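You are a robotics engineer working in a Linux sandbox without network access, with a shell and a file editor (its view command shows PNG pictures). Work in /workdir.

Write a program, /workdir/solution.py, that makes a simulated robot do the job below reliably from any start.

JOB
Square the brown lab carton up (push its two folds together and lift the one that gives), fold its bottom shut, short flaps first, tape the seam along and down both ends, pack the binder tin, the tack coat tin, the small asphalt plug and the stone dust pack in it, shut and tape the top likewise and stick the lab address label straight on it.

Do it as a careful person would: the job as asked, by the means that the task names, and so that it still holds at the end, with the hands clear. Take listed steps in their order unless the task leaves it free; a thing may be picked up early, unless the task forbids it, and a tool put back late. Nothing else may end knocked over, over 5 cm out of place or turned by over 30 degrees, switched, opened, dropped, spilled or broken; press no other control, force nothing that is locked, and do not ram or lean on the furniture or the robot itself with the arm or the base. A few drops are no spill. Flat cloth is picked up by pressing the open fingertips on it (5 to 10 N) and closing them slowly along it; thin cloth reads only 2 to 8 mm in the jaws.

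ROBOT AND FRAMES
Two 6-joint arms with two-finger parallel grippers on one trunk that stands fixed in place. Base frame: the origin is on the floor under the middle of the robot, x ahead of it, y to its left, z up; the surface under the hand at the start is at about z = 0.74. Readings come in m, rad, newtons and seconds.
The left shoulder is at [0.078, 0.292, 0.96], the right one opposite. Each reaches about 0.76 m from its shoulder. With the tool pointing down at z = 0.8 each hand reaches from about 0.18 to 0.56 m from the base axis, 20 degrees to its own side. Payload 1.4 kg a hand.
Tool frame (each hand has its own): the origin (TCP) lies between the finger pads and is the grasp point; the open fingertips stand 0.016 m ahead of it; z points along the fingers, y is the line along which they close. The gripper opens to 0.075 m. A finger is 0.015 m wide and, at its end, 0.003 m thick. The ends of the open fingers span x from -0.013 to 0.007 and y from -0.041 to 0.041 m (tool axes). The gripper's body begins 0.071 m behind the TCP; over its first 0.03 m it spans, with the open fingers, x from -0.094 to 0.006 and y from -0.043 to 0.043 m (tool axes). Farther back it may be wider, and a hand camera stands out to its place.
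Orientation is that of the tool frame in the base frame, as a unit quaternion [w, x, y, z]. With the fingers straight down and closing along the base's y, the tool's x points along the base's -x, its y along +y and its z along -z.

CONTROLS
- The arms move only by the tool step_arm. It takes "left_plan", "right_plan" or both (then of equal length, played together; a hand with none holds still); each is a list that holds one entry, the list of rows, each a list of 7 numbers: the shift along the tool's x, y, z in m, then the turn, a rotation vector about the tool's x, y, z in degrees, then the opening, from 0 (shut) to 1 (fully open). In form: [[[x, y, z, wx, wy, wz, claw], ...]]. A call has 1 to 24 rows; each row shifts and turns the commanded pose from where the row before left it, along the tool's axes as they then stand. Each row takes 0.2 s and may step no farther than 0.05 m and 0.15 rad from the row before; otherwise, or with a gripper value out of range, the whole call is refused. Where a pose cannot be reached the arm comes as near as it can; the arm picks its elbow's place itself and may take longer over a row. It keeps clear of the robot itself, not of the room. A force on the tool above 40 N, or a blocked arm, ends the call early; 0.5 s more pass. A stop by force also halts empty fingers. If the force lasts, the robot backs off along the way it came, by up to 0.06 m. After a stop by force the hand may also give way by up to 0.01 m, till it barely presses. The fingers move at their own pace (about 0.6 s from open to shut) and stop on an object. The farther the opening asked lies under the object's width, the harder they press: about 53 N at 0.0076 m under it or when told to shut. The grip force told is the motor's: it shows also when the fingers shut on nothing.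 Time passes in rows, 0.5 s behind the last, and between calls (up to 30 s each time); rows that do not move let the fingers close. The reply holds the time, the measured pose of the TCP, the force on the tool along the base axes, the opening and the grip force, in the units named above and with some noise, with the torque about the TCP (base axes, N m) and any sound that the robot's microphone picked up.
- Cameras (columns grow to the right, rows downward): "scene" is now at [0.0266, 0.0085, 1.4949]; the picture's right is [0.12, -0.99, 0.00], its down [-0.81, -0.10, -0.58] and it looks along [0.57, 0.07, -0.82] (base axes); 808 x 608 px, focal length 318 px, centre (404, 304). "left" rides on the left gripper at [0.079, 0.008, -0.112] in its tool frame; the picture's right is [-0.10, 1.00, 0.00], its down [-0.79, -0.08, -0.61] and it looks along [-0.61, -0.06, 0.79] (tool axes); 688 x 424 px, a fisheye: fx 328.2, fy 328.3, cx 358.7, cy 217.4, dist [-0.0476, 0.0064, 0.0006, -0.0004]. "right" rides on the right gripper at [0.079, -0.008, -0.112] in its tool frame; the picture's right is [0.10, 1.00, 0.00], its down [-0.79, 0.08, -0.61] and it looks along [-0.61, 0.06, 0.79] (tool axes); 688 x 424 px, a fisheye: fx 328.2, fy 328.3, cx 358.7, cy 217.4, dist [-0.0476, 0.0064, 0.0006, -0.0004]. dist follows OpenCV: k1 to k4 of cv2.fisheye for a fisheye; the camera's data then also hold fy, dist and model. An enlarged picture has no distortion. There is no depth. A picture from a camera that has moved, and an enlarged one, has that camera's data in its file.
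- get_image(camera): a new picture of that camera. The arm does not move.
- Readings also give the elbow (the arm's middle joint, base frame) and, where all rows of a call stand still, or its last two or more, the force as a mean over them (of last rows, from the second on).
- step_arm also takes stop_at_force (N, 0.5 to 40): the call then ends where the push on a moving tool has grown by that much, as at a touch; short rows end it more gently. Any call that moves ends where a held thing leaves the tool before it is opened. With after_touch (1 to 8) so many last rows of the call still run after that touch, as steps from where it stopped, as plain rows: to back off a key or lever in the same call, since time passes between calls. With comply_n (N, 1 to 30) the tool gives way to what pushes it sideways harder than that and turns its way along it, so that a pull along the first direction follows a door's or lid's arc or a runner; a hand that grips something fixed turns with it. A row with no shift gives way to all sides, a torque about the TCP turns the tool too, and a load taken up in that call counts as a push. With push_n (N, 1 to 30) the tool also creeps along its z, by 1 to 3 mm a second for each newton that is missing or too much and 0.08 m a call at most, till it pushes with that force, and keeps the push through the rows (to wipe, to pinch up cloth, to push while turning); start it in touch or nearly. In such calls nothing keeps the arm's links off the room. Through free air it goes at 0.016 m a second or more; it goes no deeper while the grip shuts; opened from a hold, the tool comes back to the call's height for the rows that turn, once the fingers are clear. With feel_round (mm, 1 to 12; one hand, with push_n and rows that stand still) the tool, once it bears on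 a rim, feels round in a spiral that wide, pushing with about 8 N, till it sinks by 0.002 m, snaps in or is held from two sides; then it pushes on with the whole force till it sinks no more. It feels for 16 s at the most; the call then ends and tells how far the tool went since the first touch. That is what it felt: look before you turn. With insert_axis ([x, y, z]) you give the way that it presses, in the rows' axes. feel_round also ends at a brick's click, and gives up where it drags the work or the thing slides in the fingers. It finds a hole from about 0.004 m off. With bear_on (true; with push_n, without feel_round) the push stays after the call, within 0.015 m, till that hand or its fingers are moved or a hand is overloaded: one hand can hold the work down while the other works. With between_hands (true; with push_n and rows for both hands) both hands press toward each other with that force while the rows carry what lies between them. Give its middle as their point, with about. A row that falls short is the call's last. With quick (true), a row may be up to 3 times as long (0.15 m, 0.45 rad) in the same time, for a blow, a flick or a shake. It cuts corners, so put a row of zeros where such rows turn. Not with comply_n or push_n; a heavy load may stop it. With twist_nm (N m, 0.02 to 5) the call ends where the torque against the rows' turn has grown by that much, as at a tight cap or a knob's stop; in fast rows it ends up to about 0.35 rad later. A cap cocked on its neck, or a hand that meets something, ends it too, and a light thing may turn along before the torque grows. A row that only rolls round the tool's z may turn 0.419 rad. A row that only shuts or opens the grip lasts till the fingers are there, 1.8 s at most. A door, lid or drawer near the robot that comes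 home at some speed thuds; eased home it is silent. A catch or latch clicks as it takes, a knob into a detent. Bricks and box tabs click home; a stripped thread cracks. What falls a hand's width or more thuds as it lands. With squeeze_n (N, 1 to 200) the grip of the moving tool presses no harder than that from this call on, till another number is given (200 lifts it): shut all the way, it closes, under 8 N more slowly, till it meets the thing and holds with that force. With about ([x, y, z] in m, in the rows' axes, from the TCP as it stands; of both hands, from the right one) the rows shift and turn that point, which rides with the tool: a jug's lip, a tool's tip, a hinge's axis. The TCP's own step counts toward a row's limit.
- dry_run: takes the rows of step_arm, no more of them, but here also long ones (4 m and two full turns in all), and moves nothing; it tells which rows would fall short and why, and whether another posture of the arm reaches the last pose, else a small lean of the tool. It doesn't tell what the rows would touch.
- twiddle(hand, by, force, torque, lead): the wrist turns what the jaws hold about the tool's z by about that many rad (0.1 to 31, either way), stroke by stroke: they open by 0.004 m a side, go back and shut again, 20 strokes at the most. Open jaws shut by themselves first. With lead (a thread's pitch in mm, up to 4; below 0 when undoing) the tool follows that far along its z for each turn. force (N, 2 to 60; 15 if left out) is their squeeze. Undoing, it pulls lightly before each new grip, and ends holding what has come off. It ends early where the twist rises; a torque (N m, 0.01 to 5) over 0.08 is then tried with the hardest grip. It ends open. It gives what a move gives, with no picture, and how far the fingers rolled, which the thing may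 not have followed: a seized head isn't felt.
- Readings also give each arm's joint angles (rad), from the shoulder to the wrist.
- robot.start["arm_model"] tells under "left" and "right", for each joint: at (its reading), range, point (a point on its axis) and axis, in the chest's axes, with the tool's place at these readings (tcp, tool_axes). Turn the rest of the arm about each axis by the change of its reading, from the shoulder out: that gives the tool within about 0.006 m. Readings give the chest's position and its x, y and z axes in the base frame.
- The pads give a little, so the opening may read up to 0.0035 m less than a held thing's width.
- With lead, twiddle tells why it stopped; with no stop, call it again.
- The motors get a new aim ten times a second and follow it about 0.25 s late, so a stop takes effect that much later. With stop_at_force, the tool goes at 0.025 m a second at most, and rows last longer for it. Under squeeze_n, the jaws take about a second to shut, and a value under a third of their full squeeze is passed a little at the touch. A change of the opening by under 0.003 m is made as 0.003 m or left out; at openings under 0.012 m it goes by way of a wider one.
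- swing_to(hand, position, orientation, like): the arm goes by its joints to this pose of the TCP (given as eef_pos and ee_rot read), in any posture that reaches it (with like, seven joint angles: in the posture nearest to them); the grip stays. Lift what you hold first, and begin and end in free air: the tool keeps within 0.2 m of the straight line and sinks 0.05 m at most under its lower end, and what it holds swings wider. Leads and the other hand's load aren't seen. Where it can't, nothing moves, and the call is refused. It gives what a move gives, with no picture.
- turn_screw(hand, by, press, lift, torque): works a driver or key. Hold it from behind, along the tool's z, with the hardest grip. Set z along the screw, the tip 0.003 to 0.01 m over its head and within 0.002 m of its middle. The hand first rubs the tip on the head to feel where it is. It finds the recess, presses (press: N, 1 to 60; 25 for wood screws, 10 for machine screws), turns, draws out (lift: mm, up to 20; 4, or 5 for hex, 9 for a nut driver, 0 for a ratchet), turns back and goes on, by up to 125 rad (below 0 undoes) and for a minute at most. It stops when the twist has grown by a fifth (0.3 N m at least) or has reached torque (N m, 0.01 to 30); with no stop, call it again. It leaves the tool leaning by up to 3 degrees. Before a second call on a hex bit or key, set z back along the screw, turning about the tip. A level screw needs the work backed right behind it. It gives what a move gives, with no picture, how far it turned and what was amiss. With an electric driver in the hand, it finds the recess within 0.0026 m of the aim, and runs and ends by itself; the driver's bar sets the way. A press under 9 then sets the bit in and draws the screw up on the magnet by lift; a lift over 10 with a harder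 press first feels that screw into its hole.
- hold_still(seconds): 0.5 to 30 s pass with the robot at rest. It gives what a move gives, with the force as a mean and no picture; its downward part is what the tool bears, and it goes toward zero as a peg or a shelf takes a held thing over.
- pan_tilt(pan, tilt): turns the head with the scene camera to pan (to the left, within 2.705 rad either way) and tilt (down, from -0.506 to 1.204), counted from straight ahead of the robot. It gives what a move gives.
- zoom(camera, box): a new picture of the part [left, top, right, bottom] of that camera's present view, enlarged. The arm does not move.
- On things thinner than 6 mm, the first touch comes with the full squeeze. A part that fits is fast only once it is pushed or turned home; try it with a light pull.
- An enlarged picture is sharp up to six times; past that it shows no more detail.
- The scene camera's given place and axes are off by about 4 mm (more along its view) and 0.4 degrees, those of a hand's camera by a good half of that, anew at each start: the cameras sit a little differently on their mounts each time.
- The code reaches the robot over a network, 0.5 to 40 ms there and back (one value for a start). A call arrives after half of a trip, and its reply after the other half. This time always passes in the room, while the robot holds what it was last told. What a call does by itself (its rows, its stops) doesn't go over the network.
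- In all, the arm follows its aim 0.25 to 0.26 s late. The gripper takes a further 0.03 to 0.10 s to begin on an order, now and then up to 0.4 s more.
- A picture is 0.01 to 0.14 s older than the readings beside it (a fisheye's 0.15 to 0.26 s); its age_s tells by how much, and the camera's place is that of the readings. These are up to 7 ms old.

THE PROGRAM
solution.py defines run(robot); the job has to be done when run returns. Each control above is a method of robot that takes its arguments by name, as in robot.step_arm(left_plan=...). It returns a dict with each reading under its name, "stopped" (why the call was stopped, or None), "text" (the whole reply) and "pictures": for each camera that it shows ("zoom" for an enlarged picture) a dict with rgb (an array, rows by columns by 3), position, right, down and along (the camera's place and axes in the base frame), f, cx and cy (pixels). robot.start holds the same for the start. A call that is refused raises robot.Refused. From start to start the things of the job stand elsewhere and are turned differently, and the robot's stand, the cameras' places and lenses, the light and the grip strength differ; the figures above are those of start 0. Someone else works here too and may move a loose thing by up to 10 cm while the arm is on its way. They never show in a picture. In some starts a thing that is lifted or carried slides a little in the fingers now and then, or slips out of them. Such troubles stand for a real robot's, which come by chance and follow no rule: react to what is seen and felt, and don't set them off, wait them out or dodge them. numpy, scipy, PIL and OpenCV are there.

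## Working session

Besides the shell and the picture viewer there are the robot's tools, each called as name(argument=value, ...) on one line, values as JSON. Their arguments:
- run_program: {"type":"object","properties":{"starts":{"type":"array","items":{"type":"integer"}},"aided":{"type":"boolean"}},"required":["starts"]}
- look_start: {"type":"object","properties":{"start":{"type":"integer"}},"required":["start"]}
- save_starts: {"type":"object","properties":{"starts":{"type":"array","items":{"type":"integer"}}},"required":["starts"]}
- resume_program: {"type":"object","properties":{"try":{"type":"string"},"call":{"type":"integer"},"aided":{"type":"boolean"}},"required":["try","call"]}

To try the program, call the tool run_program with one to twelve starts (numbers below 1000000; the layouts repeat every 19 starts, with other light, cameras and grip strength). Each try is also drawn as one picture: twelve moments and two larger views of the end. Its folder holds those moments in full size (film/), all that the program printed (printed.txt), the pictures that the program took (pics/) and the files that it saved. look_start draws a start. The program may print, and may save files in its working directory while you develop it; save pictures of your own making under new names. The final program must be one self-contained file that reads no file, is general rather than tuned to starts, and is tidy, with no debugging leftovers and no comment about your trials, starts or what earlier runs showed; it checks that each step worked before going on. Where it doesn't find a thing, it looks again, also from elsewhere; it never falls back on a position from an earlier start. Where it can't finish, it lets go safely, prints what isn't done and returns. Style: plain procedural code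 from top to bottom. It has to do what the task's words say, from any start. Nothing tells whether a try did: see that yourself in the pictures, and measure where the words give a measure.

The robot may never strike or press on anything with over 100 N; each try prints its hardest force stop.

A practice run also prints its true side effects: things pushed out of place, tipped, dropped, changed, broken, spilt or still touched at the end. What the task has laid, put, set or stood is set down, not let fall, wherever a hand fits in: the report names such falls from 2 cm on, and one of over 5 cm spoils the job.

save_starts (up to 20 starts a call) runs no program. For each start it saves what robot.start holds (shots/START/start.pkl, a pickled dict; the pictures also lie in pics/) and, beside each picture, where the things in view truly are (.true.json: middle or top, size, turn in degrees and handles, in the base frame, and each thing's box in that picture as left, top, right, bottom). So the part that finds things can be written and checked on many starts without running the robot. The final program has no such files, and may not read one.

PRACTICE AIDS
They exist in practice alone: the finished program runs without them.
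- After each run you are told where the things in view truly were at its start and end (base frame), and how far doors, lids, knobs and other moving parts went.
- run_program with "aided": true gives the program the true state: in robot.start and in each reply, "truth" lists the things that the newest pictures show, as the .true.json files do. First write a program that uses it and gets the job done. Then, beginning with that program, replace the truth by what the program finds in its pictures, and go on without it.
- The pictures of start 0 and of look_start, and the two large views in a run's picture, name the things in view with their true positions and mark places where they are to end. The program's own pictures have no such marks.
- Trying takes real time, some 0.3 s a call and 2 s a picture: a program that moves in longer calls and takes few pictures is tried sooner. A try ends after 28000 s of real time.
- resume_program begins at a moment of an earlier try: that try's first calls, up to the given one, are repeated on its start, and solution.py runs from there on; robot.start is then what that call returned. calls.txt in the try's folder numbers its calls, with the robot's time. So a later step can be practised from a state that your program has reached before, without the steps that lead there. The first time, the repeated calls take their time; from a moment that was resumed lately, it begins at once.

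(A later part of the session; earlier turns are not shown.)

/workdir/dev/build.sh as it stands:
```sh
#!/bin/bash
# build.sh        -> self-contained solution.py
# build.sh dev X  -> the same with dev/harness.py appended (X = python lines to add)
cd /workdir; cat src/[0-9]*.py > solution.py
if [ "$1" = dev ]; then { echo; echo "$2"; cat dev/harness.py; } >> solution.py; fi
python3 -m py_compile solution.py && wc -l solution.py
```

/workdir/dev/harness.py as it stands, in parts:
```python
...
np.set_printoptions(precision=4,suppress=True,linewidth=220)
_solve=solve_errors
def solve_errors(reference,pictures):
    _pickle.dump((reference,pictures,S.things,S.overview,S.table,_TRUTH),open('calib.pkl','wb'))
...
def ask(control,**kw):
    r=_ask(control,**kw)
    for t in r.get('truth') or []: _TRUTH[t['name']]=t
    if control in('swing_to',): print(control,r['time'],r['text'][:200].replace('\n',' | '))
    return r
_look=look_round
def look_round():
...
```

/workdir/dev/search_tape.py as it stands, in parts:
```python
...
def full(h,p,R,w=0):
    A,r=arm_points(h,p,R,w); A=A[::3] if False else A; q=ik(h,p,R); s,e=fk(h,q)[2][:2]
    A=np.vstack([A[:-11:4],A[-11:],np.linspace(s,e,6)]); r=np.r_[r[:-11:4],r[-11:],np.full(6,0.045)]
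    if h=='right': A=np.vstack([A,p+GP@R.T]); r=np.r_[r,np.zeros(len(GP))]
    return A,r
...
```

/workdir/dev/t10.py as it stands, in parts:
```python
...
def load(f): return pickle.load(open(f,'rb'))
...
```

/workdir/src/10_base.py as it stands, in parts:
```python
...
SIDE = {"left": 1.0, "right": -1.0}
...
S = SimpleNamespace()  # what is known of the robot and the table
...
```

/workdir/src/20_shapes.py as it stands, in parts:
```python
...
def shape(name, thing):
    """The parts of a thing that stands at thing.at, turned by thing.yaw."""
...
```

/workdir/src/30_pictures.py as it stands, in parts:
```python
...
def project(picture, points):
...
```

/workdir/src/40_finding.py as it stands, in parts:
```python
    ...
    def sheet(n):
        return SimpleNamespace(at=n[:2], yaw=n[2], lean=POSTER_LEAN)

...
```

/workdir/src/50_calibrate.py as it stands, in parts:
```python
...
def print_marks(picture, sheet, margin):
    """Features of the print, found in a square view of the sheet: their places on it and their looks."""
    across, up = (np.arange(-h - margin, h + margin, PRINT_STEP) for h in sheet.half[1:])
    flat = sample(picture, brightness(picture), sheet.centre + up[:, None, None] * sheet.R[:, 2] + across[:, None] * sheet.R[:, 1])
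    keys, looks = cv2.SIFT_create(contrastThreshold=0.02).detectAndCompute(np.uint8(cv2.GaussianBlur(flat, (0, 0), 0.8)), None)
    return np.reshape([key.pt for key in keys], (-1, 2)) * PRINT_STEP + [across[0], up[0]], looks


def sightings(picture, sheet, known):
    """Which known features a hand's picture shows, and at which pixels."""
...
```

run_program(starts=[21,27,34,28,30,23], aided=true)

```text
start 21: the program crashed; ended at 14 s after 17 calls; force stops 0; side effects: none; picture: runs/072_start21/film.png
truly, at the start (base frame, m): binder tin middle [0.487, 0.138, 0.758], turned 17.0 degrees; brown lab carton inside top [0.265, 0.185, 0.828], turned -90.0 degrees; tack coat tin middle [0.569, -0.209, 0.758], turned -170.0 degrees; small asphalt plug middle [0.502, 0.033, 0.759], turned -97.0 degrees; stone dust pack middle [0.525, 0.234, 0.757], turned -141.0 degrees; lab address label middle [0.305, 0.43, 0.815], turned -90.0 degrees; label feeder middle [0.331, 0.43, 0.777], turned -90.0 degrees; brown lab carton left wall middle [0.31, 0.225, 0.749], turned to 2.0 degrees (shut 90.0, open 0.0); brown lab carton left top flap middle [0.4, 0.225, 0.749], turned to 0.0 degrees (shut 90.0, open 0.0); red tape gun middle [0.316, -0.221, 0.769], turned 10.0 degrees; brown lab carton left bottom flap middle [0.22, 0.225, 0.749], turned to 0.0 degrees (shut 90.0, open 0.0); brown lab carton front top flap middle [0.404, 0.185, 0.742], turned to 0.0 degrees (shut 90.0, open 0.0); brown lab carton front bottom flap middle [0.216, 0.185, 0.742], turned to 0.0 degrees (shut 90.0, open 0.0); brown lab carton back wall middle [0.31, 0.015, 0.752], turned to 178.0 degrees (shut 90.0, open 0.0); brown lab carton back top flap middle [0.404, 0.015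, 0.752], turned to 0.0 degrees (shut 90.0, open 0.0); brown lab carton back bottom flap middle [0.216, 0.015, 0.752], turned to 0.0 degrees (shut 90.0, open 0.0)
truly, at the end (base frame, m): brown lab carton middle [0.31, 0.185, 0.742], turned -90.0 degrees; binder tin middle [0.487, 0.138, 0.758], turned 17.0 degrees; brown lab carton inside top [0.265, 0.185, 0.828], turned -90.0 degrees; tack coat tin middle [0.569, -0.209, 0.758], turned -170.0 degrees; small asphalt plug middle [0.502, 0.033, 0.759], turned -97.0 degrees; stone dust pack middle [0.525, 0.234, 0.757], turned -141.0 degrees; lab address label middle [0.305, 0.43, 0.815], turned -90.0 degrees; leaflet middle [0.679, 0.1, 0.873], turned -90.0 degrees; brown lab carton right top flap middle [0.4, -0.025, 0.745], turned to -0.0 degrees (shut 90.0, open 0.0); brown lab carton back top flap middle [0.404, 0.015, 0.752], turned to 0.0 degrees (shut 90.0, open 0.0); brown lab carton front top flap middle [0.404, 0.185, 0.742], turned to 0.0 degrees (shut 90.0, open 0.0); brown lab carton left top flap middle [0.4, 0.225, 0.749], turned to 0.0 degrees (shut 90.0, open 0.0); red tape gun middle [0.316, -0.221, 0.769], turned 10.0 degrees; brown lab carton left wall middle [0.31, 0.225, 0.749], turned to 2.0 degrees (shut 90.0, open 0.0); brown lab carton right wall middle [0.31, -0.025, 0.745], turned to 2.0 degrees (shut 90.0, open 0.0); brown lab carton back wall middle [0.31, 0.015, 0.752], turned to 178.0 degrees (shut 90.0, open 0.0)
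truly, parts that move: brown lab carton left wall turns from 90 (shut) to 0 (open) degrees: 2 at the start, 2 to 2 on the way, 2 at the end; brown lab carton left top flap turns from 90 (shut) to 0 (open) degrees: 0 at the start, 0 to 0 on the way, 0 at the end; brown lab carton left bottom flap turns from 90 (shut) to 0 (open) degrees: 0 at the start, 0 to 0 on the way, 0 at the end; brown lab carton front top flap turns from 90 (shut) to 0 (open) degrees: 0 at the start, 0 to 0 on the way, 0 at the end; brown lab carton front bottom flap turns from 90 (shut) to 0 (open) degrees: 0 at the start, 0 to 0 on the way, 0 at the end; brown lab carton back wall turns from 90 (shut) to 0 (open) degrees: 178 at the start, 178 to 178 on the way, 178 at the end; brown lab carton back top flap turns from 90 (shut) to 0 (open) degrees: 0 at the start, 0 to 0 on the way, 0 at the end; brown lab carton back bottom flap turns from 90 (shut) to 0 (open) degrees: 0 at the start, 0 to 0 on the way, 0 at the end
swing_to 1.9 time: 1.9 | left_eef_pos: [0.3263, 0.3106, 0.9569] | left_ee_rot: [0.0, -0.001, 1.0, 0.003] | left_force: [-0.5, -0.6, -1.5] | left_wrist_torque: [-0.04, 0.0, -0.04] | left_grip_width: 0.075 | left_grasp_force: 0
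swing_to 2.6 time: 2.6 | left_eef_pos: [0.3263, 0.3106, 0.9569] | left_ee_rot: [0.0, -0.001, 1.0, 0.003] | left_force: [0.1, 0.1, 0.8] | left_wrist_torque: [-0.04, -0.02, 0.0] | left_grip_width: 0.075 | left_grasp_force: 0.0 | 
t 4.7 cpu 1.776004433
  gun [4.2 7.5]  label [-1.6  4.3]  binder tin [0.5 7.1]  tack coat tin [2.6 8.4]  small asphalt plug [-0.6  7.1]  stone dust pack [-0.4  7.1]
Traceback (most recent call last):
  File "solution.py", line 1103, in run
    _run(robot); print(S.table); V=[]
    ~~~~^^^^^^^
  File "solution.py", line 1076, in run
    calibrate()
    ~~~~~~~~~^^
  File "solution.py", line 1051, in calibrate
    pictures += [photo(hand) for hand in SIDE]
                 ~~~~~^^^^^^
  File "solution.py", line 651, in photo
    return developed(ask("get_image", camera=camera), camera, camera)
  File "solution.py", line 634, in developed
    p, held = read_pose(reply, camera)
              ~~~~~~~~~^^^^^^^^^^^^^^^
  File "solution.py", line 465, in read_pose
    return np.array(reply[hand + "_eef_pos"]), Rotation.from_quat(np.roll(reply[hand + "_ee_rot"], -1)).as_matrix()
                    ~~~~~^^^^^^^^^^^^^^^^^^^
KeyError: 'left_eef_pos'

start 27: the program crashed; ended at 16 s after 17 calls; force stops 0; side effects: none; picture: runs/072_start27/film.png
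truly, at the start (base frame, m): brown lab carton middle [0.309, 0.019, 0.742], turned -68.0 degrees; binder tin middle [0.521, 0.065, 0.758], turned 112.0 degrees; brown lab carton inside top [0.268, 0.002, 0.828], turned -68.0 degrees; tack coat tin middle [0.735, -0.369, 0.758], turned -139.0 degrees; small asphalt plug middle [0.556, -0.046, 0.759], turned 47.0 degrees; stone dust pack middle [0.498, 0.401, 0.757], turned -98.0 degrees; lab address label middle [0.254, 0.316, 0.815], turned -107.0 degrees; brown lab carton front bottom flap middle [0.222, -0.016, 0.742], turned to 0.0 degrees (shut 90.0, open 0.0); brown lab carton left bottom flap middle [0.211, 0.023, 0.749], turned to 0.0 degrees (shut 90.0, open 0.0); brown lab carton back bottom flap middle [0.286, -0.174, 0.752], turned to 0.0 degrees (shut 90.0, open 0.0); brown lab carton left wall middle [0.294, 0.056, 0.749], turned to 2.0 degrees (shut 90.0, open 0.0); brown lab carton back wall middle [0.373, -0.138, 0.752], turned to 178.0 degrees (shut 90.0, open 0.0); brown lab carton front top flap middle [0.396, 0.054, 0.742], turned to 0.0 degrees (shut 90.0, open 0.0); brown lab carton left top flap middle [0.377, 0.09, 0.749], turned to 0.0 degrees (shut 90.0, open 0.0); brown lab carton back top flap middle [0.46, -0.103, 0.752], turned to 0.0 degrees (shut 90.0, open 0.0); label feeder middle [0.279, 0.309, 0.777], turned -107.0 degrees
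truly, at the end (base frame, m): brown lab carton middle [0.309, 0.019, 0.742], turned -68.0 degrees; binder tin middle [0.521, 0.065, 0.758], turned 112.0 degrees; brown lab carton inside top [0.268, 0.002, 0.828], turned -68.0 degrees; tack coat tin middle [0.735, -0.369, 0.758], turned -139.0 degrees; small asphalt plug middle [0.556, -0.046, 0.759], turned 47.0 degrees; stone dust pack middle [0.498, 0.401, 0.757], turned -98.0 degrees; lab address label middle [0.254, 0.316, 0.815], turned -107.0 degrees; brown lab carton right top flap middle [0.471, -0.142, 0.745], turned to -0.0 degrees (shut 90.0, open 0.0); brown lab carton back top flap middle [0.46, -0.103, 0.752], turned to 0.0 degrees (shut 90.0, open 0.0); leaflet middle [0.721, 0.063, 0.873], turned -88.0 degrees; brown lab carton back wall middle [0.373, -0.138, 0.752], turned to 178.0 degrees (shut 90.0, open 0.0); brown lab carton left top flap middle [0.377, 0.09, 0.749], turned to 0.0 degrees (shut 90.0, open 0.0); red tape gun middle [0.42, -0.355, 0.769], turned 2.0 degrees; brown lab carton front top flap middle [0.396, 0.054, 0.742], turned to 0.0 degrees (shut 90.0, open 0.0); brown lab carton left wall middle [0.294, 0.056, 0.749], turned to 2.0 degrees (shut 90.0, open 0.0); brown lab carton back bottom flap middle [0.286, -0.174, 0.752], turned to 0.0 degrees (shut 90.0, open 0.0)
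truly, parts that move: brown lab carton front bottom flap turns from 90 (shut) to 0 (open) degrees: 0 at the start, 0 to 0 on the way, 0 at the end; brown lab carton left bottom flap turns from 90 (shut) to 0 (open) degrees: 0 at the start, 0 to 0 on the way, 0 at the end; brown lab carton back bottom flap turns from 90 (shut) to 0 (open) degrees: 0 at the start, 0 to 0 on the way, 0 at the end; brown lab carton left wall turns from 90 (shut) to 0 (open) degrees: 2 at the start, 2 to 2 on the way, 2 at the end; brown lab carton back wall turns from 90 (shut) to 0 (open) degrees: 178 at the start, 178 to 178 on the way, 178 at the end; brown lab carton front top flap turns from 90 (shut) to 0 (open) degrees: 0 at the start, 0 to 0 on the way, 0 at the end; brown lab carton left top flap turns from 90 (shut) to 0 (open) degrees: 0 at the start, 0 to 0 on the way, 0 at the end; brown lab carton back top flap turns from 90 (shut) to 0 (open) degrees: 0 at the start, 0 to 0 on the way, 0 at the end
swing_to 1.9 time: 1.9 | left_eef_pos: [0.3012, 0.1448, 1.0172] | left_ee_rot: [0.002, 0.001, 1.0, 0.001] | left_force: [-0.5, -0.3, 0.4] | left_wrist_torque: [0.0, -0.04, 0.02] | left_grip_width: 0.0751 | left_grasp_force: 0
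swing_to 2.7 time: 2.7 | left_eef_pos: [0.3012, 0.1448, 1.0172] | left_ee_rot: [0.002, 0.001, 1.0, 0.001] | left_force: [0.6, -0.4, 0.2] | left_wrist_torque: [-0.01, -0.03, 0.02] | left_grip_width: 0.0751 | left_grasp_force: 
t 6.3 cpu 2.407477538
  gun [ 5.4 -4.5]  label [-2.6 -2.9]  binder tin [ 0.4 -2.7]  tack coat tin [ 4.3 -4.1]  small asphalt plug [ 0.3 -2. ]  stone dust pack [-2.4 -2.4]
Traceback (most recent call last):
  File "solution.py", line 1103, in run
    _run(robot); print(S.table); V=[]
    ~~~~^^^^^^^
  File "solution.py", line 1076, in run
    calibrate()
    ~~~~~~~~~^^
  File "solution.py", line 1051, in calibrate
    pictures += [photo(hand) for hand in SIDE]
                 ~~~~~^^^^^^
  File "solution.py", line 651, in photo
    return developed(ask("get_image", camera=camera), camera, camera)
  File "solution.py", line 634, in developed
    p, held = read_pose(reply, camera)
              ~~~~~~~~~^^^^^^^^^^^^^^^
  File "solution.py", line 465, in read_pose
    return np.array(reply[hand + "_eef_pos"]), Rotation.from_quat(np.roll(reply[hand + "_ee_rot"], -1)).as_matrix()
                    ~~~~~^^^^^^^^^^^^^^^^^^^
KeyError: 'left_eef_pos'

start 34: the program crashed; ended at 16 s after 17 calls; force stops 0; side effects: none; picture: runs/072_start34/film.png
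truly, at the start (base frame, m): brown lab carton middle [0.371, 0.133, 0.742], turned -97.0 degrees; binder tin middle [0.568, 0.136, 0.758], turned -117.0 degrees; brown lab carton inside top [0.327, 0.138, 0.828], turned -97.0 degrees; tack coat tin middle [0.683, -0.219, 0.758], turned -133.0 degrees; small asphalt plug middle [0.639, -0.422, 0.759], turned 140.0 degrees; stone dust pack middle [0.604, 0.483, 0.757], turned 136.0 degrees; lab address label middle [0.438, 0.444, 0.815], turned -106.0 degrees; brown lab carton back bottom flap middle [0.258, -0.025, 0.752], turned to 0.0 degrees (shut 90.0, open 0.0); brown lab carton back wall middle [0.351, -0.036, 0.752], turned to 178.0 degrees (shut 90.0, open 0.0); brown lab carton back top flap middle [0.444, -0.047, 0.752], turned to 0.0 degrees (shut 90.0, open 0.0); brown lab carton front bottom flap middle [0.278, 0.144, 0.742], turned to 0.0 degrees (shut 90.0, open 0.0); brown lab carton left bottom flap middle [0.286, 0.183, 0.749], turned to 0.0 degrees (shut 90.0, open 0.0); brown lab carton left wall middle [0.376, 0.173, 0.749], turned to 2.0 degrees (shut 90.0, open 0.0); red tape gun middle [0.37, -0.275, 0.769], turned 10.0 degrees; brown lab carton front top flap middle [0.464, 0.122, 0.742], turned to 0.0 degrees (shut 90.0, open 0.0); label feeder middle [0.463, 0.437, 0.777], turned -106.0 degrees
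truly, at the end (base frame, m): brown lab carton middle [0.371, 0.133, 0.742], turned -97.0 degrees; binder tin middle [0.568, 0.136, 0.758], turned -117.0 degrees; brown lab carton inside top [0.327, 0.138, 0.828], turned -97.0 degrees; tack coat tin middle [0.683, -0.219, 0.758], turned -133.0 degrees; small asphalt plug middle [0.639, -0.422, 0.759], turned 140.0 degrees; stone dust pack middle [0.604, 0.483, 0.757], turned 136.0 degrees; lab address label middle [0.438, 0.444, 0.815], turned -106.0 degrees; leaflet middle [0.74, 0.099, 0.873], turned -94.0 degrees; brown lab carton left top flap middle [0.465, 0.162, 0.749], turned to 0.0 degrees (shut 90.0, open 0.0); brown lab carton back top flap middle [0.444, -0.047, 0.752], turned to 0.0 degrees (shut 90.0, open 0.0); brown lab carton right top flap middle [0.435, -0.086, 0.745], turned to -0.0 degrees (shut 90.0, open 0.0); brown lab carton front top flap middle [0.464, 0.122, 0.742], turned to 0.0 degrees (shut 90.0, open 0.0); brown lab carton left wall middle [0.376, 0.173, 0.749], turned to 2.0 degrees (shut 90.0, open 0.0); red tape gun middle [0.37, -0.275, 0.769], turned 10.0 degrees; label feeder middle [0.463, 0.437, 0.777], turned -106.0 degrees; brown lab carton back wall middle [0.351, -0.036, 0.752], turned to 178.0 degrees (shut 90.0, open 0.0)
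truly, parts that move: brown lab carton back bottom flap turns from 90 (shut) to 0 (open) degrees: 0 at the start, 0 to 0 on the way, 0 at the end; brown lab carton back wall turns from 90 (shut) to 0 (open) degrees: 178 at the start, 178 to 178 on the way, 178 at the end; brown lab carton back top flap turns from 90 (shut) to 0 (open) degrees: 0 at the start, 0 to 0 on the way, 0 at the end; brown lab carton front bottom flap turns from 90 (shut) to 0 (open) degrees: 0 at the start, 0 to 0 on the way, 0 at the end; brown lab carton left bottom flap turns from 90 (shut) to 0 (open) degrees: 0 at the start, 0 to 0 on the way, 0 at the end; brown lab carton left wall turns from 90 (shut) to 0 (open) degrees: 2 at the start, 2 to 2 on the way, 2 at the end; brown lab carton front top flap turns from 90 (shut) to 0 (open) degrees: 0 at the start, 0 to 0 on the way, 0 at the end; brown lab carton left top flap turns from 90 (shut) to 0 (open) degrees: 0 at the start, 0 to 0 on the way, 0 at the end
swing_to 1.9 time: 1.9 | left_eef_pos: [0.2199, 0.5098, 0.99] | left_ee_rot: [-0.003, -0.001, 1.0, 0.009] | left_force: [-0.1, 0.2, 0.4] | left_wrist_torque: [-0.01, -0.01, 0.01] | left_grip_width: 0.075 | left_grasp_force: 0
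swing_to 2.7 time: 2.7 | left_eef_pos: [0.2199, 0.5098, 0.99] | left_ee_rot: [-0.003, -0.001, 1.0, 0.009] | left_force: [0.1, 0.4, -0.2] | left_wrist_torque: [0.02, 0.0, -0.04] | left_grip_width: 0.075 | left_grasp_force: 0.1
t 6.7 cpu 1.891701317
  gun [7.4 3.4]  label [5. 0.]  binder tin [6.2 0.8]  tack coat tin [4.8 1.1]  small asphalt plug [3.1 4.3]
Traceback (most recent call last):
  File "solution.py", line 1103, in run
    _run(robot); print(S.table); V=[]
    ~~~~^^^^^^^
  File "solution.py", line 1076, in run
    calibrate()
    ~~~~~~~~~^^
  File "solution.py", line 1051, in calibrate
    pictures += [photo(hand) for hand in SIDE]
                 ~~~~~^^^^^^
  File "solution.py", line 651, in photo
    return developed(ask("get_image", camera=camera), camera, camera)
  File "solution.py", line 634, in developed
    p, held = read_pose(reply, camera)
              ~~~~~~~~~^^^^^^^^^^^^^^^
  File "solution.py", line 465, in read_pose
    return np.array(reply[hand + "_eef_pos"]), Rotation.from_quat(np.roll(reply[hand + "_ee_rot"], -1)).as_matrix()
                    ~~~~~^^^^^^^^^^^^^^^^^^^
KeyError: 'left_eef_pos'

start 28: the program crashed; ended at 15 s after 17 calls; force stops 0; side effects: none; picture: runs/072_start28/film.png
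truly, at the start (base frame, m): binder tin middle [0.692, 0.063, 0.758], turned -178.0 degrees; brown lab carton inside top [0.415, 0.135, 0.828], turned -90.0 degrees; tack coat tin middle [0.658, -0.103, 0.758], turned 163.0 degrees; small asphalt plug middle [0.718, -0.337, 0.759], turned -10.0 degrees; stone dust pack middle [0.635, 0.306, 0.757], turned -151.0 degrees; lab address label middle [0.455, 0.38, 0.815], turned -90.0 degrees; brown lab carton left bottom flap middle [0.37, 0.175, 0.749], turned to 0.0 degrees (shut 90.0, open 0.0); brown lab carton front bottom flap middle [0.366, 0.135, 0.742], turned to 0.0 degrees (shut 90.0, open 0.0); brown lab carton left wall middle [0.46, 0.175, 0.749], turned to 2.0 degrees (shut 90.0, open 0.0); label feeder middle [0.481, 0.38, 0.777], turned -90.0 degrees; brown lab carton left top flap middle [0.55, 0.175, 0.749], turned to 0.0 degrees (shut 90.0, open 0.0); brown lab carton front top flap middle [0.554, 0.135, 0.742], turned to 0.0 degrees (shut 90.0, open 0.0); brown lab carton back bottom flap middle [0.366, -0.035, 0.752], turned to 0.0 degrees (shut 90.0, open 0.0); brown lab carton back wall middle [0.46, -0.035, 0.752], turned to 178.0 degrees (shut 90.0, open 0.0); red tape gun middle [0.466, -0.271, 0.769], turned 10.0 degrees; brown lab carton right bottom flap middle [0.37, -0.075, 0.745], turned to -0.0 degrees (shut 90.0, open 0.0)
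truly, at the end (base frame, m): brown lab carton middle [0.46, 0.135, 0.742], turned -90.0 degrees; binder tin middle [0.692, 0.063, 0.758], turned -178.0 degrees; brown lab carton inside top [0.415, 0.135, 0.828], turned -90.0 degrees; tack coat tin middle [0.658, -0.103, 0.758], turned 163.0 degrees; small asphalt plug middle [0.718, -0.337, 0.759], turned -10.0 degrees; stone dust pack middle [0.635, 0.306, 0.757], turned -151.0 degrees; lab address label middle [0.455, 0.38, 0.815], turned -90.0 degrees; leaflet middle [0.829, 0.05, 0.873], turned -90.0 degrees; brown lab carton left top flap middle [0.55, 0.175, 0.749], turned to 0.0 degrees (shut 90.0, open 0.0); brown lab carton front top flap middle [0.554, 0.135, 0.742], turned to 0.0 degrees (shut 90.0, open 0.0); brown lab carton right top flap middle [0.55, -0.075, 0.745], turned to -0.0 degrees (shut 90.0, open 0.0); brown lab carton back top flap middle [0.554, -0.035, 0.752], turned to 0.0 degrees (shut 90.0, open 0.0); red tape gun middle [0.466, -0.271, 0.769], turned 10.0 degrees; brown lab carton left wall middle [0.46, 0.175, 0.749], turned to 2.0 degrees (shut 90.0, open 0.0); brown lab carton right wall middle [0.46, -0.075, 0.745], turned to 2.0 degrees (shut 90.0, open 0.0); brown lab carton back wall middle [0.46, -0.035, 0.752], turned to 178.0 degrees (shut 90.0, open 0.0)
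truly, parts that move: brown lab carton left bottom flap turns from 90 (shut) to 0 (open) degrees: 0 at the start, 0 to 0 on the way, 0 at the end; brown lab carton front bottom flap turns from 90 (shut) to 0 (open) degrees: 0 at the start, 0 to 0 on the way, 0 at the end; brown lab carton left wall turns from 90 (shut) to 0 (open) degrees: 2 at the start, 2 to 2 on the way, 2 at the end; brown lab carton left top flap turns from 90 (shut) to 0 (open) degrees: 0 at the start, 0 to 0 on the way, 0 at the end; brown lab carton front top flap turns from 90 (shut) to 0 (open) degrees: 0 at the start, 0 to 0 on the way, 0 at the end; brown lab carton back bottom flap turns from 90 (shut) to 0 (open) degrees: 0 at the start, 0 to 0 on the way, 0 at the end; brown lab carton back wall turns from 90 (shut) to 0 (open) degrees: 178 at the start, 178 to 178 on the way, 178 at the end; brown lab carton right bottom flap turns from 90 (shut) to 0 (open) degrees: -0 at the start, -0 to -0 on the way, -0 at the end
swing_to 1.9 time: 1.9 | left_eef_pos: [0.3295, 0.2184, 0.9563] | left_ee_rot: [-0.002, 0.0, 1.0, 0.003] | left_force: [0.1, 0.5, 0.5] | left_wrist_torque: [0.01, -0.01, 0.01] | left_grip_width: 0.0749 | left_grasp_force: 0.1
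swing_to 2.7 time: 2.7 | left_eef_pos: [0.3295, 0.2184, 0.9563] | left_ee_rot: [-0.002, 0.0, 1.0, 0.003] | left_force: [-0.3, 0.4, 0.6] | left_wrist_torque: [0.02, -0.03, 0.02] | left_grip_width: 0.0749 | left_grasp_force: 0.
t 5.3 cpu 1.951271701
  gun [3.7 7. ]  label [-3.7 -0.1]  binder tin [-4.2  4.1]  tack coat tin [-2.   5.1]  small asphalt plug [-4.6  9.6]  stone dust pack [-5.3  1.4]
Traceback (most recent call last):
  File "solution.py", line 1103, in run
    _run(robot); print(S.table); V=[]
    ~~~~^^^^^^^
  File "solution.py", line 1076, in run
    calibrate()
    ~~~~~~~~~^^
  File "solution.py", line 1051, in calibrate
    pictures += [photo(hand) for hand in SIDE]
                 ~~~~~^^^^^^
  File "solution.py", line 651, in photo
    return developed(ask("get_image", camera=camera), camera, camera)
  File "solution.py", line 634, in developed
    p, held = read_pose(reply, camera)
              ~~~~~~~~~^^^^^^^^^^^^^^^
  File "solution.py", line 465, in read_pose
    return np.array(reply[hand + "_eef_pos"]), Rotation.from_quat(np.roll(reply[hand + "_ee_rot"], -1)).as_matrix()
                    ~~~~~^^^^^^^^^^^^^^^^^^^
KeyError: 'left_eef_pos'

start 30: the program crashed; ended at 16 s after 17 calls; force stops 0; side effects: none; picture: runs/072_start30/film.png
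truly, at the start (base frame, m): binder tin middle [0.319, 0.402, 0.758], turned 87.0 degrees; brown lab carton inside top [0.379, 0.201, 0.828], turned -111.0 degrees; tack coat tin middle [0.723, -0.347, 0.758], turned -122.0 degrees; small asphalt plug middle [0.7, -0.252, 0.759], turned 38.0 degrees; stone dust pack middle [0.633, 0.569, 0.757], turned 8.0 degrees; lab address label middle [0.429, 0.453, 0.815], turned -57.0 degrees; brown lab carton right bottom flap middle [0.262, 0.02, 0.745], turned to -0.0 degrees (shut 90.0, open 0.0); brown lab carton back bottom flap middle [0.273, 0.059, 0.752], turned to 0.0 degrees (shut 90.0, open 0.0); brown lab carton back wall middle [0.361, 0.026, 0.752], turned to 178.0 degrees (shut 90.0, open 0.0); brown lab carton back top flap middle [0.448, -0.007, 0.752], turned to 0.0 degrees (shut 90.0, open 0.0); red tape gun middle [0.407, -0.206, 0.769], turned 10.0 degrees; brown lab carton front bottom flap middle [0.333, 0.218, 0.742], turned to 0.0 degrees (shut 90.0, open 0.0); label feeder middle [0.451, 0.467, 0.777], turned -57.0 degrees; brown lab carton left bottom flap middle [0.351, 0.254, 0.749], turned to 0.0 degrees (shut 90.0, open 0.0); brown lab carton left wall middle [0.435, 0.223, 0.749], turned to 2.0 degrees (shut 90.0, open 0.0); brown lab carton front top flap middle [0.509, 0.152, 0.742], turned to 0.0 degrees (shut 90.0, open 0.0)
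truly, at the end (base frame, m): binder tin middle [0.319, 0.402, 0.758], turned 87.0 degrees; brown lab carton inside top [0.379, 0.201, 0.828], turned -111.0 degrees; tack coat tin middle [0.723, -0.347, 0.758], turned -122.0 degrees; small asphalt plug middle [0.7, -0.252, 0.759], turned 38.0 degrees; stone dust pack middle [0.633, 0.569, 0.757], turned 8.0 degrees; lab address label middle [0.429, 0.453, 0.815], turned -57.0 degrees; leaflet middle [0.703, 0.197, 0.873], turned -86.0 degrees; brown lab carton left top flap middle [0.519, 0.191, 0.749], turned to 0.0 degrees (shut 90.0, open 0.0); brown lab carton front top flap middle [0.509, 0.152, 0.742], turned to 0.0 degrees (shut 90.0, open 0.0); brown lab carton left wall middle [0.435, 0.223, 0.749], turned to 2.0 degrees (shut 90.0, open 0.0); brown lab carton back top flap middle [0.448, -0.007, 0.752], turned to 0.0 degrees (shut 90.0, open 0.0); red tape gun middle [0.407, -0.206, 0.769], turned 10.0 degrees; brown lab carton right top flap middle [0.431, -0.043, 0.745], turned to -0.0 degrees (shut 90.0, open 0.0); brown lab carton left bottom flap middle [0.351, 0.254, 0.749], turned to 0.0 degrees (shut 90.0, open 0.0); label feeder middle [0.451, 0.467, 0.777], turned -57.0 degrees; brown lab carton front bottom flap middle [0.333, 0.218, 0.742], turned to 0.0 degrees (shut 90.0, open 0.0)
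truly, parts that move: brown lab carton right bottom flap turns from 90 (shut) to 0 (open) degrees: -0 at the start, -0 to -0 on the way, -0 at the end; brown lab carton back bottom flap turns from 90 (shut) to 0 (open) degrees: 0 at the start, 0 to 0 on the way, 0 at the end; brown lab carton back wall turns from 90 (shut) to 0 (open) degrees: 178 at the start, 178 to 178 on the way, 178 at the end; brown lab carton back top flap turns from 90 (shut) to 0 (open) degrees: 0 at the start, 0 to 0 on the way, 0 at the end; brown lab carton front bottom flap turns from 90 (shut) to 0 (open) degrees: 0 at the start, 0 to 0 on the way, 0 at the end; brown lab carton left bottom flap turns from 90 (shut) to 0 (open) degrees: 0 at the start, 0 to 0 on the way, 0 at the end; brown lab carton left wall turns from 90 (shut) to 0 (open) degrees: 2 at the start, 2 to 2 on the way, 2 at the end; brown lab carton front top flap turns from 90 (shut) to 0 (open) degrees: 0 at the start, 0 to 0 on the way, 0 at the end
swing_to 1.9 time: 1.9 | left_eef_pos: [0.1916, 0.5253, 0.9783] | left_ee_rot: [-0.002, -0.002, 1.0, 0.009] | left_force: [0.0, 0.6, -0.2] | left_wrist_torque: [0.03, 0.01, -0.01] | left_grip_width: 0.0751 | left_grasp_force:
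swing_to 2.6 time: 2.6 | left_eef_pos: [0.1916, 0.5253, 0.9783] | left_ee_rot: [-0.002, -0.002, 1.0, 0.009] | left_force: [0.6, -0.6, 1.2] | left_wrist_torque: [0.03, -0.02, -0.03] | left_grip_width: 0.0751 | left_grasp_force
t 6.6 cpu 1.74279189
  gun [-1.5  2.4]  label [-6.6 -6.7]  binder tin [-5.  -4.6]  tack coat tin [-11.4   5. ]  small asphalt plug [-10.6   3.4]  stone dust pack [-9.6 -7.3]
Traceback (most recent call last):
  File "solution.py", line 1103, in run
    _run(robot); print(S.table); V=[]
    ~~~~^^^^^^^
  File "solution.py", line 1076, in run
    calibrate()
    ~~~~~~~~~^^
  File "solution.py", line 1051, in calibrate
    pictures += [photo(hand) for hand in SIDE]
                 ~~~~~^^^^^^
  File "solution.py", line 651, in photo
    return developed(ask("get_image", camera=camera), camera, camera)
  File "solution.py", line 634, in developed
    p, held = read_pose(reply, camera)
              ~~~~~~~~~^^^^^^^^^^^^^^^
  File "solution.py", line 465, in read_pose
    return np.array(reply[hand + "_eef_pos"]), Rotation.from_quat(np.roll(reply[hand + "_ee_rot"], -1)).as_matrix()
                    ~~~~~^^^^^^^^^^^^^^^^^^^
KeyError: 'left_eef_pos'

start 23: the program crashed; ended at 15 s after 17 calls; force stops 0; side effects: none; picture: runs/072_start23/film.png
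truly, at the start (base frame, m): binder tin middle [0.669, 0.335, 0.758], turned -121.0 degrees; brown lab carton inside top [0.365, 0.085, 0.828], turned -90.0 degrees; tack coat tin middle [0.685, -0.439, 0.758], turned 27.0 degrees; small asphalt plug middle [0.619, 0.047, 0.759], turned 9.0 degrees; stone dust pack middle [0.559, 0.416, 0.757], turned -168.0 degrees; lab address label middle [0.405, 0.33, 0.815], turned -90.0 degrees; brown lab carton left bottom flap middle [0.32, 0.125, 0.749], turned to 0.0 degrees (shut 90.0, open 0.0); brown lab carton left wall middle [0.41, 0.125, 0.749], turned to 2.0 degrees (shut 90.0, open 0.0); label feeder middle [0.431, 0.33, 0.777], turned -90.0 degrees; brown lab carton back bottom flap middle [0.316, -0.085, 0.752], turned to 0.0 degrees (shut 90.0, open 0.0); brown lab carton front bottom flap middle [0.316, 0.085, 0.742], turned to 0.0 degrees (shut 90.0, open 0.0); brown lab carton left top flap middle [0.5, 0.125, 0.749], turned to 0.0 degrees (shut 90.0, open 0.0); brown lab carton back wall middle [0.41, -0.085, 0.752], turned to 178.0 degrees (shut 90.0, open 0.0); brown lab carton front top flap middle [0.504, 0.085, 0.742], turned to 0.0 degrees (shut 90.0, open 0.0); brown lab carton back top flap middle [0.504, -0.085, 0.752], turned to 0.0 degrees (shut 90.0, open 0.0); red tape gun middle [0.416, -0.321, 0.769], turned 10.0 degrees
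truly, at the end (base frame, m): brown lab carton middle [0.41, 0.085, 0.742], turned -90.0 degrees; binder tin middle [0.669, 0.335, 0.758], turned -121.0 degrees; brown lab carton inside top [0.365, 0.085, 0.828], turned -90.0 degrees; tack coat tin middle [0.685, -0.439, 0.758], turned 27.0 degrees; small asphalt plug middle [0.619, 0.047, 0.759], turned 9.0 degrees; stone dust pack middle [0.559, 0.416, 0.757], turned -168.0 degrees; lab address label middle [0.405, 0.33, 0.815], turned -90.0 degrees; leaflet middle [0.779, 0.0, 0.873], turned -90.0 degrees; brown lab carton left top flap middle [0.5, 0.125, 0.749], turned to 0.0 degrees (shut 90.0, open 0.0); brown lab carton front top flap middle [0.504, 0.085, 0.742], turned to 0.0 degrees (shut 90.0, open 0.0); brown lab carton back top flap middle [0.504, -0.085, 0.752], turned to 0.0 degrees (shut 90.0, open 0.0); brown lab carton right top flap middle [0.5, -0.125, 0.745], turned to -0.0 degrees (shut 90.0, open 0.0); brown lab carton left wall middle [0.41, 0.125, 0.749], turned to 2.0 degrees (shut 90.0, open 0.0); red tape gun middle [0.416, -0.321, 0.769], turned 10.0 degrees; brown lab carton back wall middle [0.41, -0.085, 0.752], turned to 178.0 degrees (shut 90.0, open 0.0); label feeder middle [0.431, 0.33, 0.777], turned -90.0 degrees
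truly, parts that move: brown lab carton left bottom flap turns from 90 (shut) to 0 (open) degrees: 0 at the start, 0 to 0 on the way, 0 at the end; brown lab carton left wall turns from 90 (shut) to 0 (open) degrees: 2 at the start, 2 to 2 on the way, 2 at the end; brown lab carton back bottom flap turns from 90 (shut) to 0 (open) degrees: 0 at the start, 0 to 0 on the way, 0 at the end; brown lab carton front bottom flap turns from 90 (shut) to 0 (open) degrees: 0 at the start, 0 to 0 on the way, 0 at the end; brown lab carton left top flap turns from 90 (shut) to 0 (open) degrees: 0 at the start, 0 to 0 on the way, 0 at the end; brown lab carton back wall turns from 90 (shut) to 0 (open) degrees: 178 at the start, 178 to 178 on the way, 178 at the end; brown lab carton front top flap turns from 90 (shut) to 0 (open) degrees: 0 at the start, 0 to 0 on the way, 0 at the end; brown lab carton back top flap turns from 90 (shut) to 0 (open) degrees: 0 at the start, 0 to 0 on the way, 0 at the end
swing_to 1.8 time: 1.8 | left_eef_pos: [0.3362, 0.209, 0.9569] | left_ee_rot: [0.001, 0.0, 1.0, 0.002] | left_force: [0.4, 0.8, 0.7] | left_wrist_torque: [0.01, 0.01, 0.0] | left_grip_width: 0.075 | left_grasp_force: 0.0 | left
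swing_to 2.6 time: 2.6 | left_eef_pos: [0.3362, 0.209, 0.9569] | left_ee_rot: [0.001, 0.0, 1.0, 0.002] | left_force: [0.3, 0.1, -0.2] | left_wrist_torque: [0.01, 0.01, 0.03] | left_grip_width: 0.075 | left_grasp_force: 0.1 | le
t 5.9 cpu 1.903782854
  gun [-3.3  6. ]  label [-1.7  3. ]  binder tin [-2.2  2.4]  tack coat tin [-8.1  5.6]  small asphalt plug [-6.4  2.9]
Traceback (most recent call last):
  File "solution.py", line 1103, in run
    _run(robot); print(S.table); V=[]
    ~~~~^^^^^^^
  File "solution.py", line 1076, in run
    calibrate()
    ~~~~~~~~~^^
  File "solution.py", line 1051, in calibrate
    pictures += [photo(hand) for hand in SIDE]
                 ~~~~~^^^^^^
  File "solution.py", line 651, in photo
    return developed(ask("get_image", camera=camera), camera, camera)
  File "solution.py", line 634, in developed
    p, held = read_pose(reply, camera)
              ~~~~~~~~~^^^^^^^^^^^^^^^
  File "solution.py", line 465, in read_pose
    return np.array(reply[hand + "_eef_pos"]), Rotation.from_quat(np.roll(reply[hand + "_ee_rot"], -1)).as_matrix()
                    ~~~~~^^^^^^^^^^^^^^^^^^^
KeyError: 'left_eef_pos'
```

```bash
cd /workdir; sed -i 's/p, held = read_pose(reply, camera)/p, held = read_pose(S.reply, camera)/' src/30_pictures.py
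python3 - <<'E'
p='/workdir/dev/harness.py'; s=open(p).read()
s=s.replace("_solve=solve_errors\n","import builtins as _b\ndef print(*a,**k):\n    with open('log.txt','a') as f: _b.print(*a,**k,file=f)\n_solve=solve_errors\n")
s=s.replace("    if control in('swing_to',): print(control,r['time'],r['text'][:200].replace('\\n',' | '))\n","")
open(p,'w').write(s)
E
dev/build.sh dev; grep -h leaflet -A0 -r runs/072_start21/pics/*.json 2>/dev/null | head -c 600; ls runs/072_start21 runs/072_start21/pics | head -30
```

```text
1112 solution.py
runs/072_start21:
calls.txt
film
film.png
pics
printed.txt
solution.py

runs/072_start21/pics:
000_left.json
000_left.png
000_right.json
000_right.png
000_scene.json
000_scene.png
005_scene.json
005_scene.png
006_zoom.json
006_zoom.png
007_zoom.json
007_zoom.png
008_zoom.json
008_zoom.png
009_zoom.json
009_zoom.png
010_zoom.json
010_zoom.png
011_zoom.json
011_zoom.png
012_zoom.json
```

run_program(starts=[21], aided=true)

```text
start 21: the program crashed; ended at 56 s after 56 calls; force stops 0; side effects: none; picture: runs/073_start21/film.png
truly, at the start (base frame, m): binder tin middle [0.487, 0.138, 0.758], turned 17.0 degrees; brown lab carton inside top [0.265, 0.185, 0.828], turned -90.0 degrees; tack coat tin middle [0.569, -0.209, 0.758], turned -170.0 degrees; small asphalt plug middle [0.502, 0.033, 0.759], turned -97.0 degrees; stone dust pack middle [0.525, 0.234, 0.757], turned -141.0 degrees; lab address label middle [0.305, 0.43, 0.815], turned -90.0 degrees; label feeder middle [0.331, 0.43, 0.777], turned -90.0 degrees; brown lab carton left wall middle [0.31, 0.225, 0.749], turned to 2.0 degrees (shut 90.0, open 0.0); brown lab carton left top flap middle [0.4, 0.225, 0.749], turned to 0.0 degrees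 (shut 90.0, open 0.0); red tape gun middle [0.316, -0.221, 0.769], turned 10.0 degrees; brown lab carton left bottom flap middle [0.22, 0.225, 0.749], turned to 0.0 degrees (shut 90.0, open 0.0); brown lab carton front top flap middle [0.404, 0.185, 0.742], turned to 0.0 degrees (shut 90.0, open 0.0); brown lab carton front bottom flap middle [0.216, 0.185, 0.742], turned to 0.0 degrees (shut 90.0, open 0.0); brown lab carton back wall middle [0.31, 0.015, 0.752], turned to 178.0 degrees (shut 90.0, open 0.0); brown lab carton back top flap middle [0.404, 0.015, 0.752], turned to 0.0 degrees (shut 90.0, open 0.0); brown lab carton back bottom flap middle [0.216, 0.015, 0.752], turned to 0.0 degrees (shut 90.0, open 0.0)
truly, at the end (base frame, m): binder tin middle [0.487, 0.138, 0.758], turned 17.0 degrees; brown lab carton inside top [0.265, 0.185, 0.828], turned -90.0 degrees; tack coat tin middle [0.569, -0.209, 0.758], turned -170.0 degrees; small asphalt plug middle [0.502, 0.033, 0.759], turned -97.0 degrees; stone dust pack middle [0.525, 0.234, 0.757], turned -141.0 degrees; lab address label middle [0.305, 0.43, 0.815], turned -90.0 degrees; label feeder middle [0.331, 0.43, 0.777], turned -90.0 degrees; brown lab carton left bottom flap middle [0.22, 0.225, 0.749], turned to 0.0 degrees (shut 90.0, open 0.0); brown lab carton left wall middle [0.31, 0.225, 0.749], turned to 2.0 degrees (shut 90.0, open 0.0); red tape gun middle [0.316, -0.221, 0.769], turned 10.0 degrees; brown lab carton front bottom flap middle [0.216, 0.185, 0.742], turned to 0.0 degrees (shut 90.0, open 0.0)
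truly, parts that move: brown lab carton left wall turns from 90 (shut) to 0 (open) degrees: 2 at the start, 2 to 2 on the way, 2 at the end; brown lab carton left top flap turns from 90 (shut) to 0 (open) degrees: 0 at the start, 0 to 0 on the way, 0 at the end; brown lab carton left bottom flap turns from 90 (shut) to 0 (open) degrees: 0 at the start, 0 to 0 on the way, 0 at the end; brown lab carton front top flap turns from 90 (shut) to 0 (open) degrees: 0 at the start, 0 to 0 on the way, 0 at the end; brown lab carton front bottom flap turns from 90 (shut) to 0 (open) degrees: 0 at the start, 0 to 0 on the way, 0 at the end; brown lab carton back wall turns from 90 (shut) to 0 (open) degrees: 178 at the start, 178 to 178 on the way, 178 at the end; brown lab carton back top flap turns from 90 (shut) to 0 (open) degrees: 0 at the start, 0 to 0 on the way, 0 at the end; brown lab carton back bottom flap turns from 90 (shut) to 0 (open) degrees: 0 at the start, 0 to 0 on the way, 0 at the end
Traceback (most recent call last):
  File "solution.py", line 1105, in run
    _run(robot); print(S.table); V=[]
    ~~~~^^^^^^^
  File "solution.py", line 1076, in run
    calibrate()
    ~~~~~~~~~^^
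  File "solution.py", line 1055, in calibrate
    raise Trouble("the hands' cameras did not see the instruction sheet well enough")
<run_path>.Trouble: the hands' cameras did not see the instruction sheet well enough
```

```bash
cd /workdir; cat runs/073_start21/log.txt; cat > dev/t13.py <<'E'
import sys,pickle,glob,time,numpy as np
from PIL import Image
np.set_printoptions(precision=3,suppress=True,linewidth=200)
for f in sorted(glob.glob('/workdir/src/[0-9]*.py')): exec(compile(open(f).read(),f,'exec'))
def get(d):
    ref,pics,S.things,S.overview,S.table,T=pickle.load(open(d+'/calib.pkl','rb'))
    S.error={'scene':np.zeros(6),'left':np.zeros(15),'right':np.zeros(15)}; S.grey={c:np.full(3,140.) for c in S.error}; S.held=dict.fromkeys(SIDE)
    return ref,pics,T
if __name__=='__main__':
    ref,pics,T=get(sys.argv[1]); print(T.get('leaflet')); sheet=shape('poster',S.things['poster'])[0]; known=print_marks(ref,sheet,-0.003); ims=[]
    for pic in pics:
        f=sightings(pic,sheet,known); im=pic.rgb.copy()
        if f:
            exp=project(pic,sheet.centre+known[0][f[0]]@sheet.R[:,1:].T); print(pic.camera[0],len(f[0]),np.median(f[1]-exp,0).round(),end='; ')
            for a,b in zip(exp,f[1]): cv2.line(im,tuple(a.astype(int).tolist()),tuple(b.astype(int).tolist()),(255,0,0),1)
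        ims.append(cv2.resize(im,(344,212),interpolation=cv2.INTER_AREA))
    ims=ims[:19]+[cv2.resize(ref.rgb,(344,212),interpolation=cv2.INTER_AREA)]
    Image.fromarray(np.vstack([np.hstack(ims[i:i+4]) for i in range(0,20,4)])).save('/tmp/s.png')
E
python3 dev/t13.py runs/073_start21
```

```text
t 4.8 cpu 2.04442555
  gun [3.8 7.4]  label [-1.6  4.3]  binder tin [-0.2  6.4]  tack coat tin [2.6 9.1]  small asphalt plug [-0.6  7.1]  stone dust pack [-0.5  6.8]
solved 7.302541406 namespace(at=array([0.4986, 0.1863]), yaw=np.float64(8.993380477535926), lean=np.float64(27.985239103400044)) 3
[ 13.858  -28.9296  -3.0698 244.2534  33.9529 -22.4587]
(array([ 4.02, -2.44,  3.5 , -1.8 ,  8.79, 16.75]), array([-59.5,   0.2,  51.3, -11.5,  -8.7,  -1.8,  -1. ,   1.1,   3.7]))
(array([-0.03, -9.72, -0.96,  0.63,  3.89, 12.48]), array([-42.9,  68.4, -65.4, -10.5,  -9.5,  32.5, -87.8,  18.2,   6.1]))
{'name': 'leaflet', 'centre': [0.679, 0.1, 0.873], 'size': [0.42, 0.193, 0.265], 'yaw': -90.0, 'tilt': 0, 'foot_top_z': [0.74, 1.005]}
l 164 [ -2. -13.]; r 66 [-14.   8.]; l 119 [-11.  -2.]; r 72 [-9.  7.]; l 133 [ -9. -12.]; r 29 [0. 7.]; l 117 [  2. -10.]; r 102 [0. 6.]; l 136 [-4. -9.]; r 73 [4. 8.]; l 109 [-5. 11.]; r 83 [ 7. 11.]; l 159 [11.  5.]; r 55 [ 2. -1.]; l 104 [ 3. 14.]; r 103 [ 1. -1.]; l 48 [103.  93.]; r 92 [ 2. -2.]; l 122 [10.  8.]; r 104 [2. 2.]; 
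```

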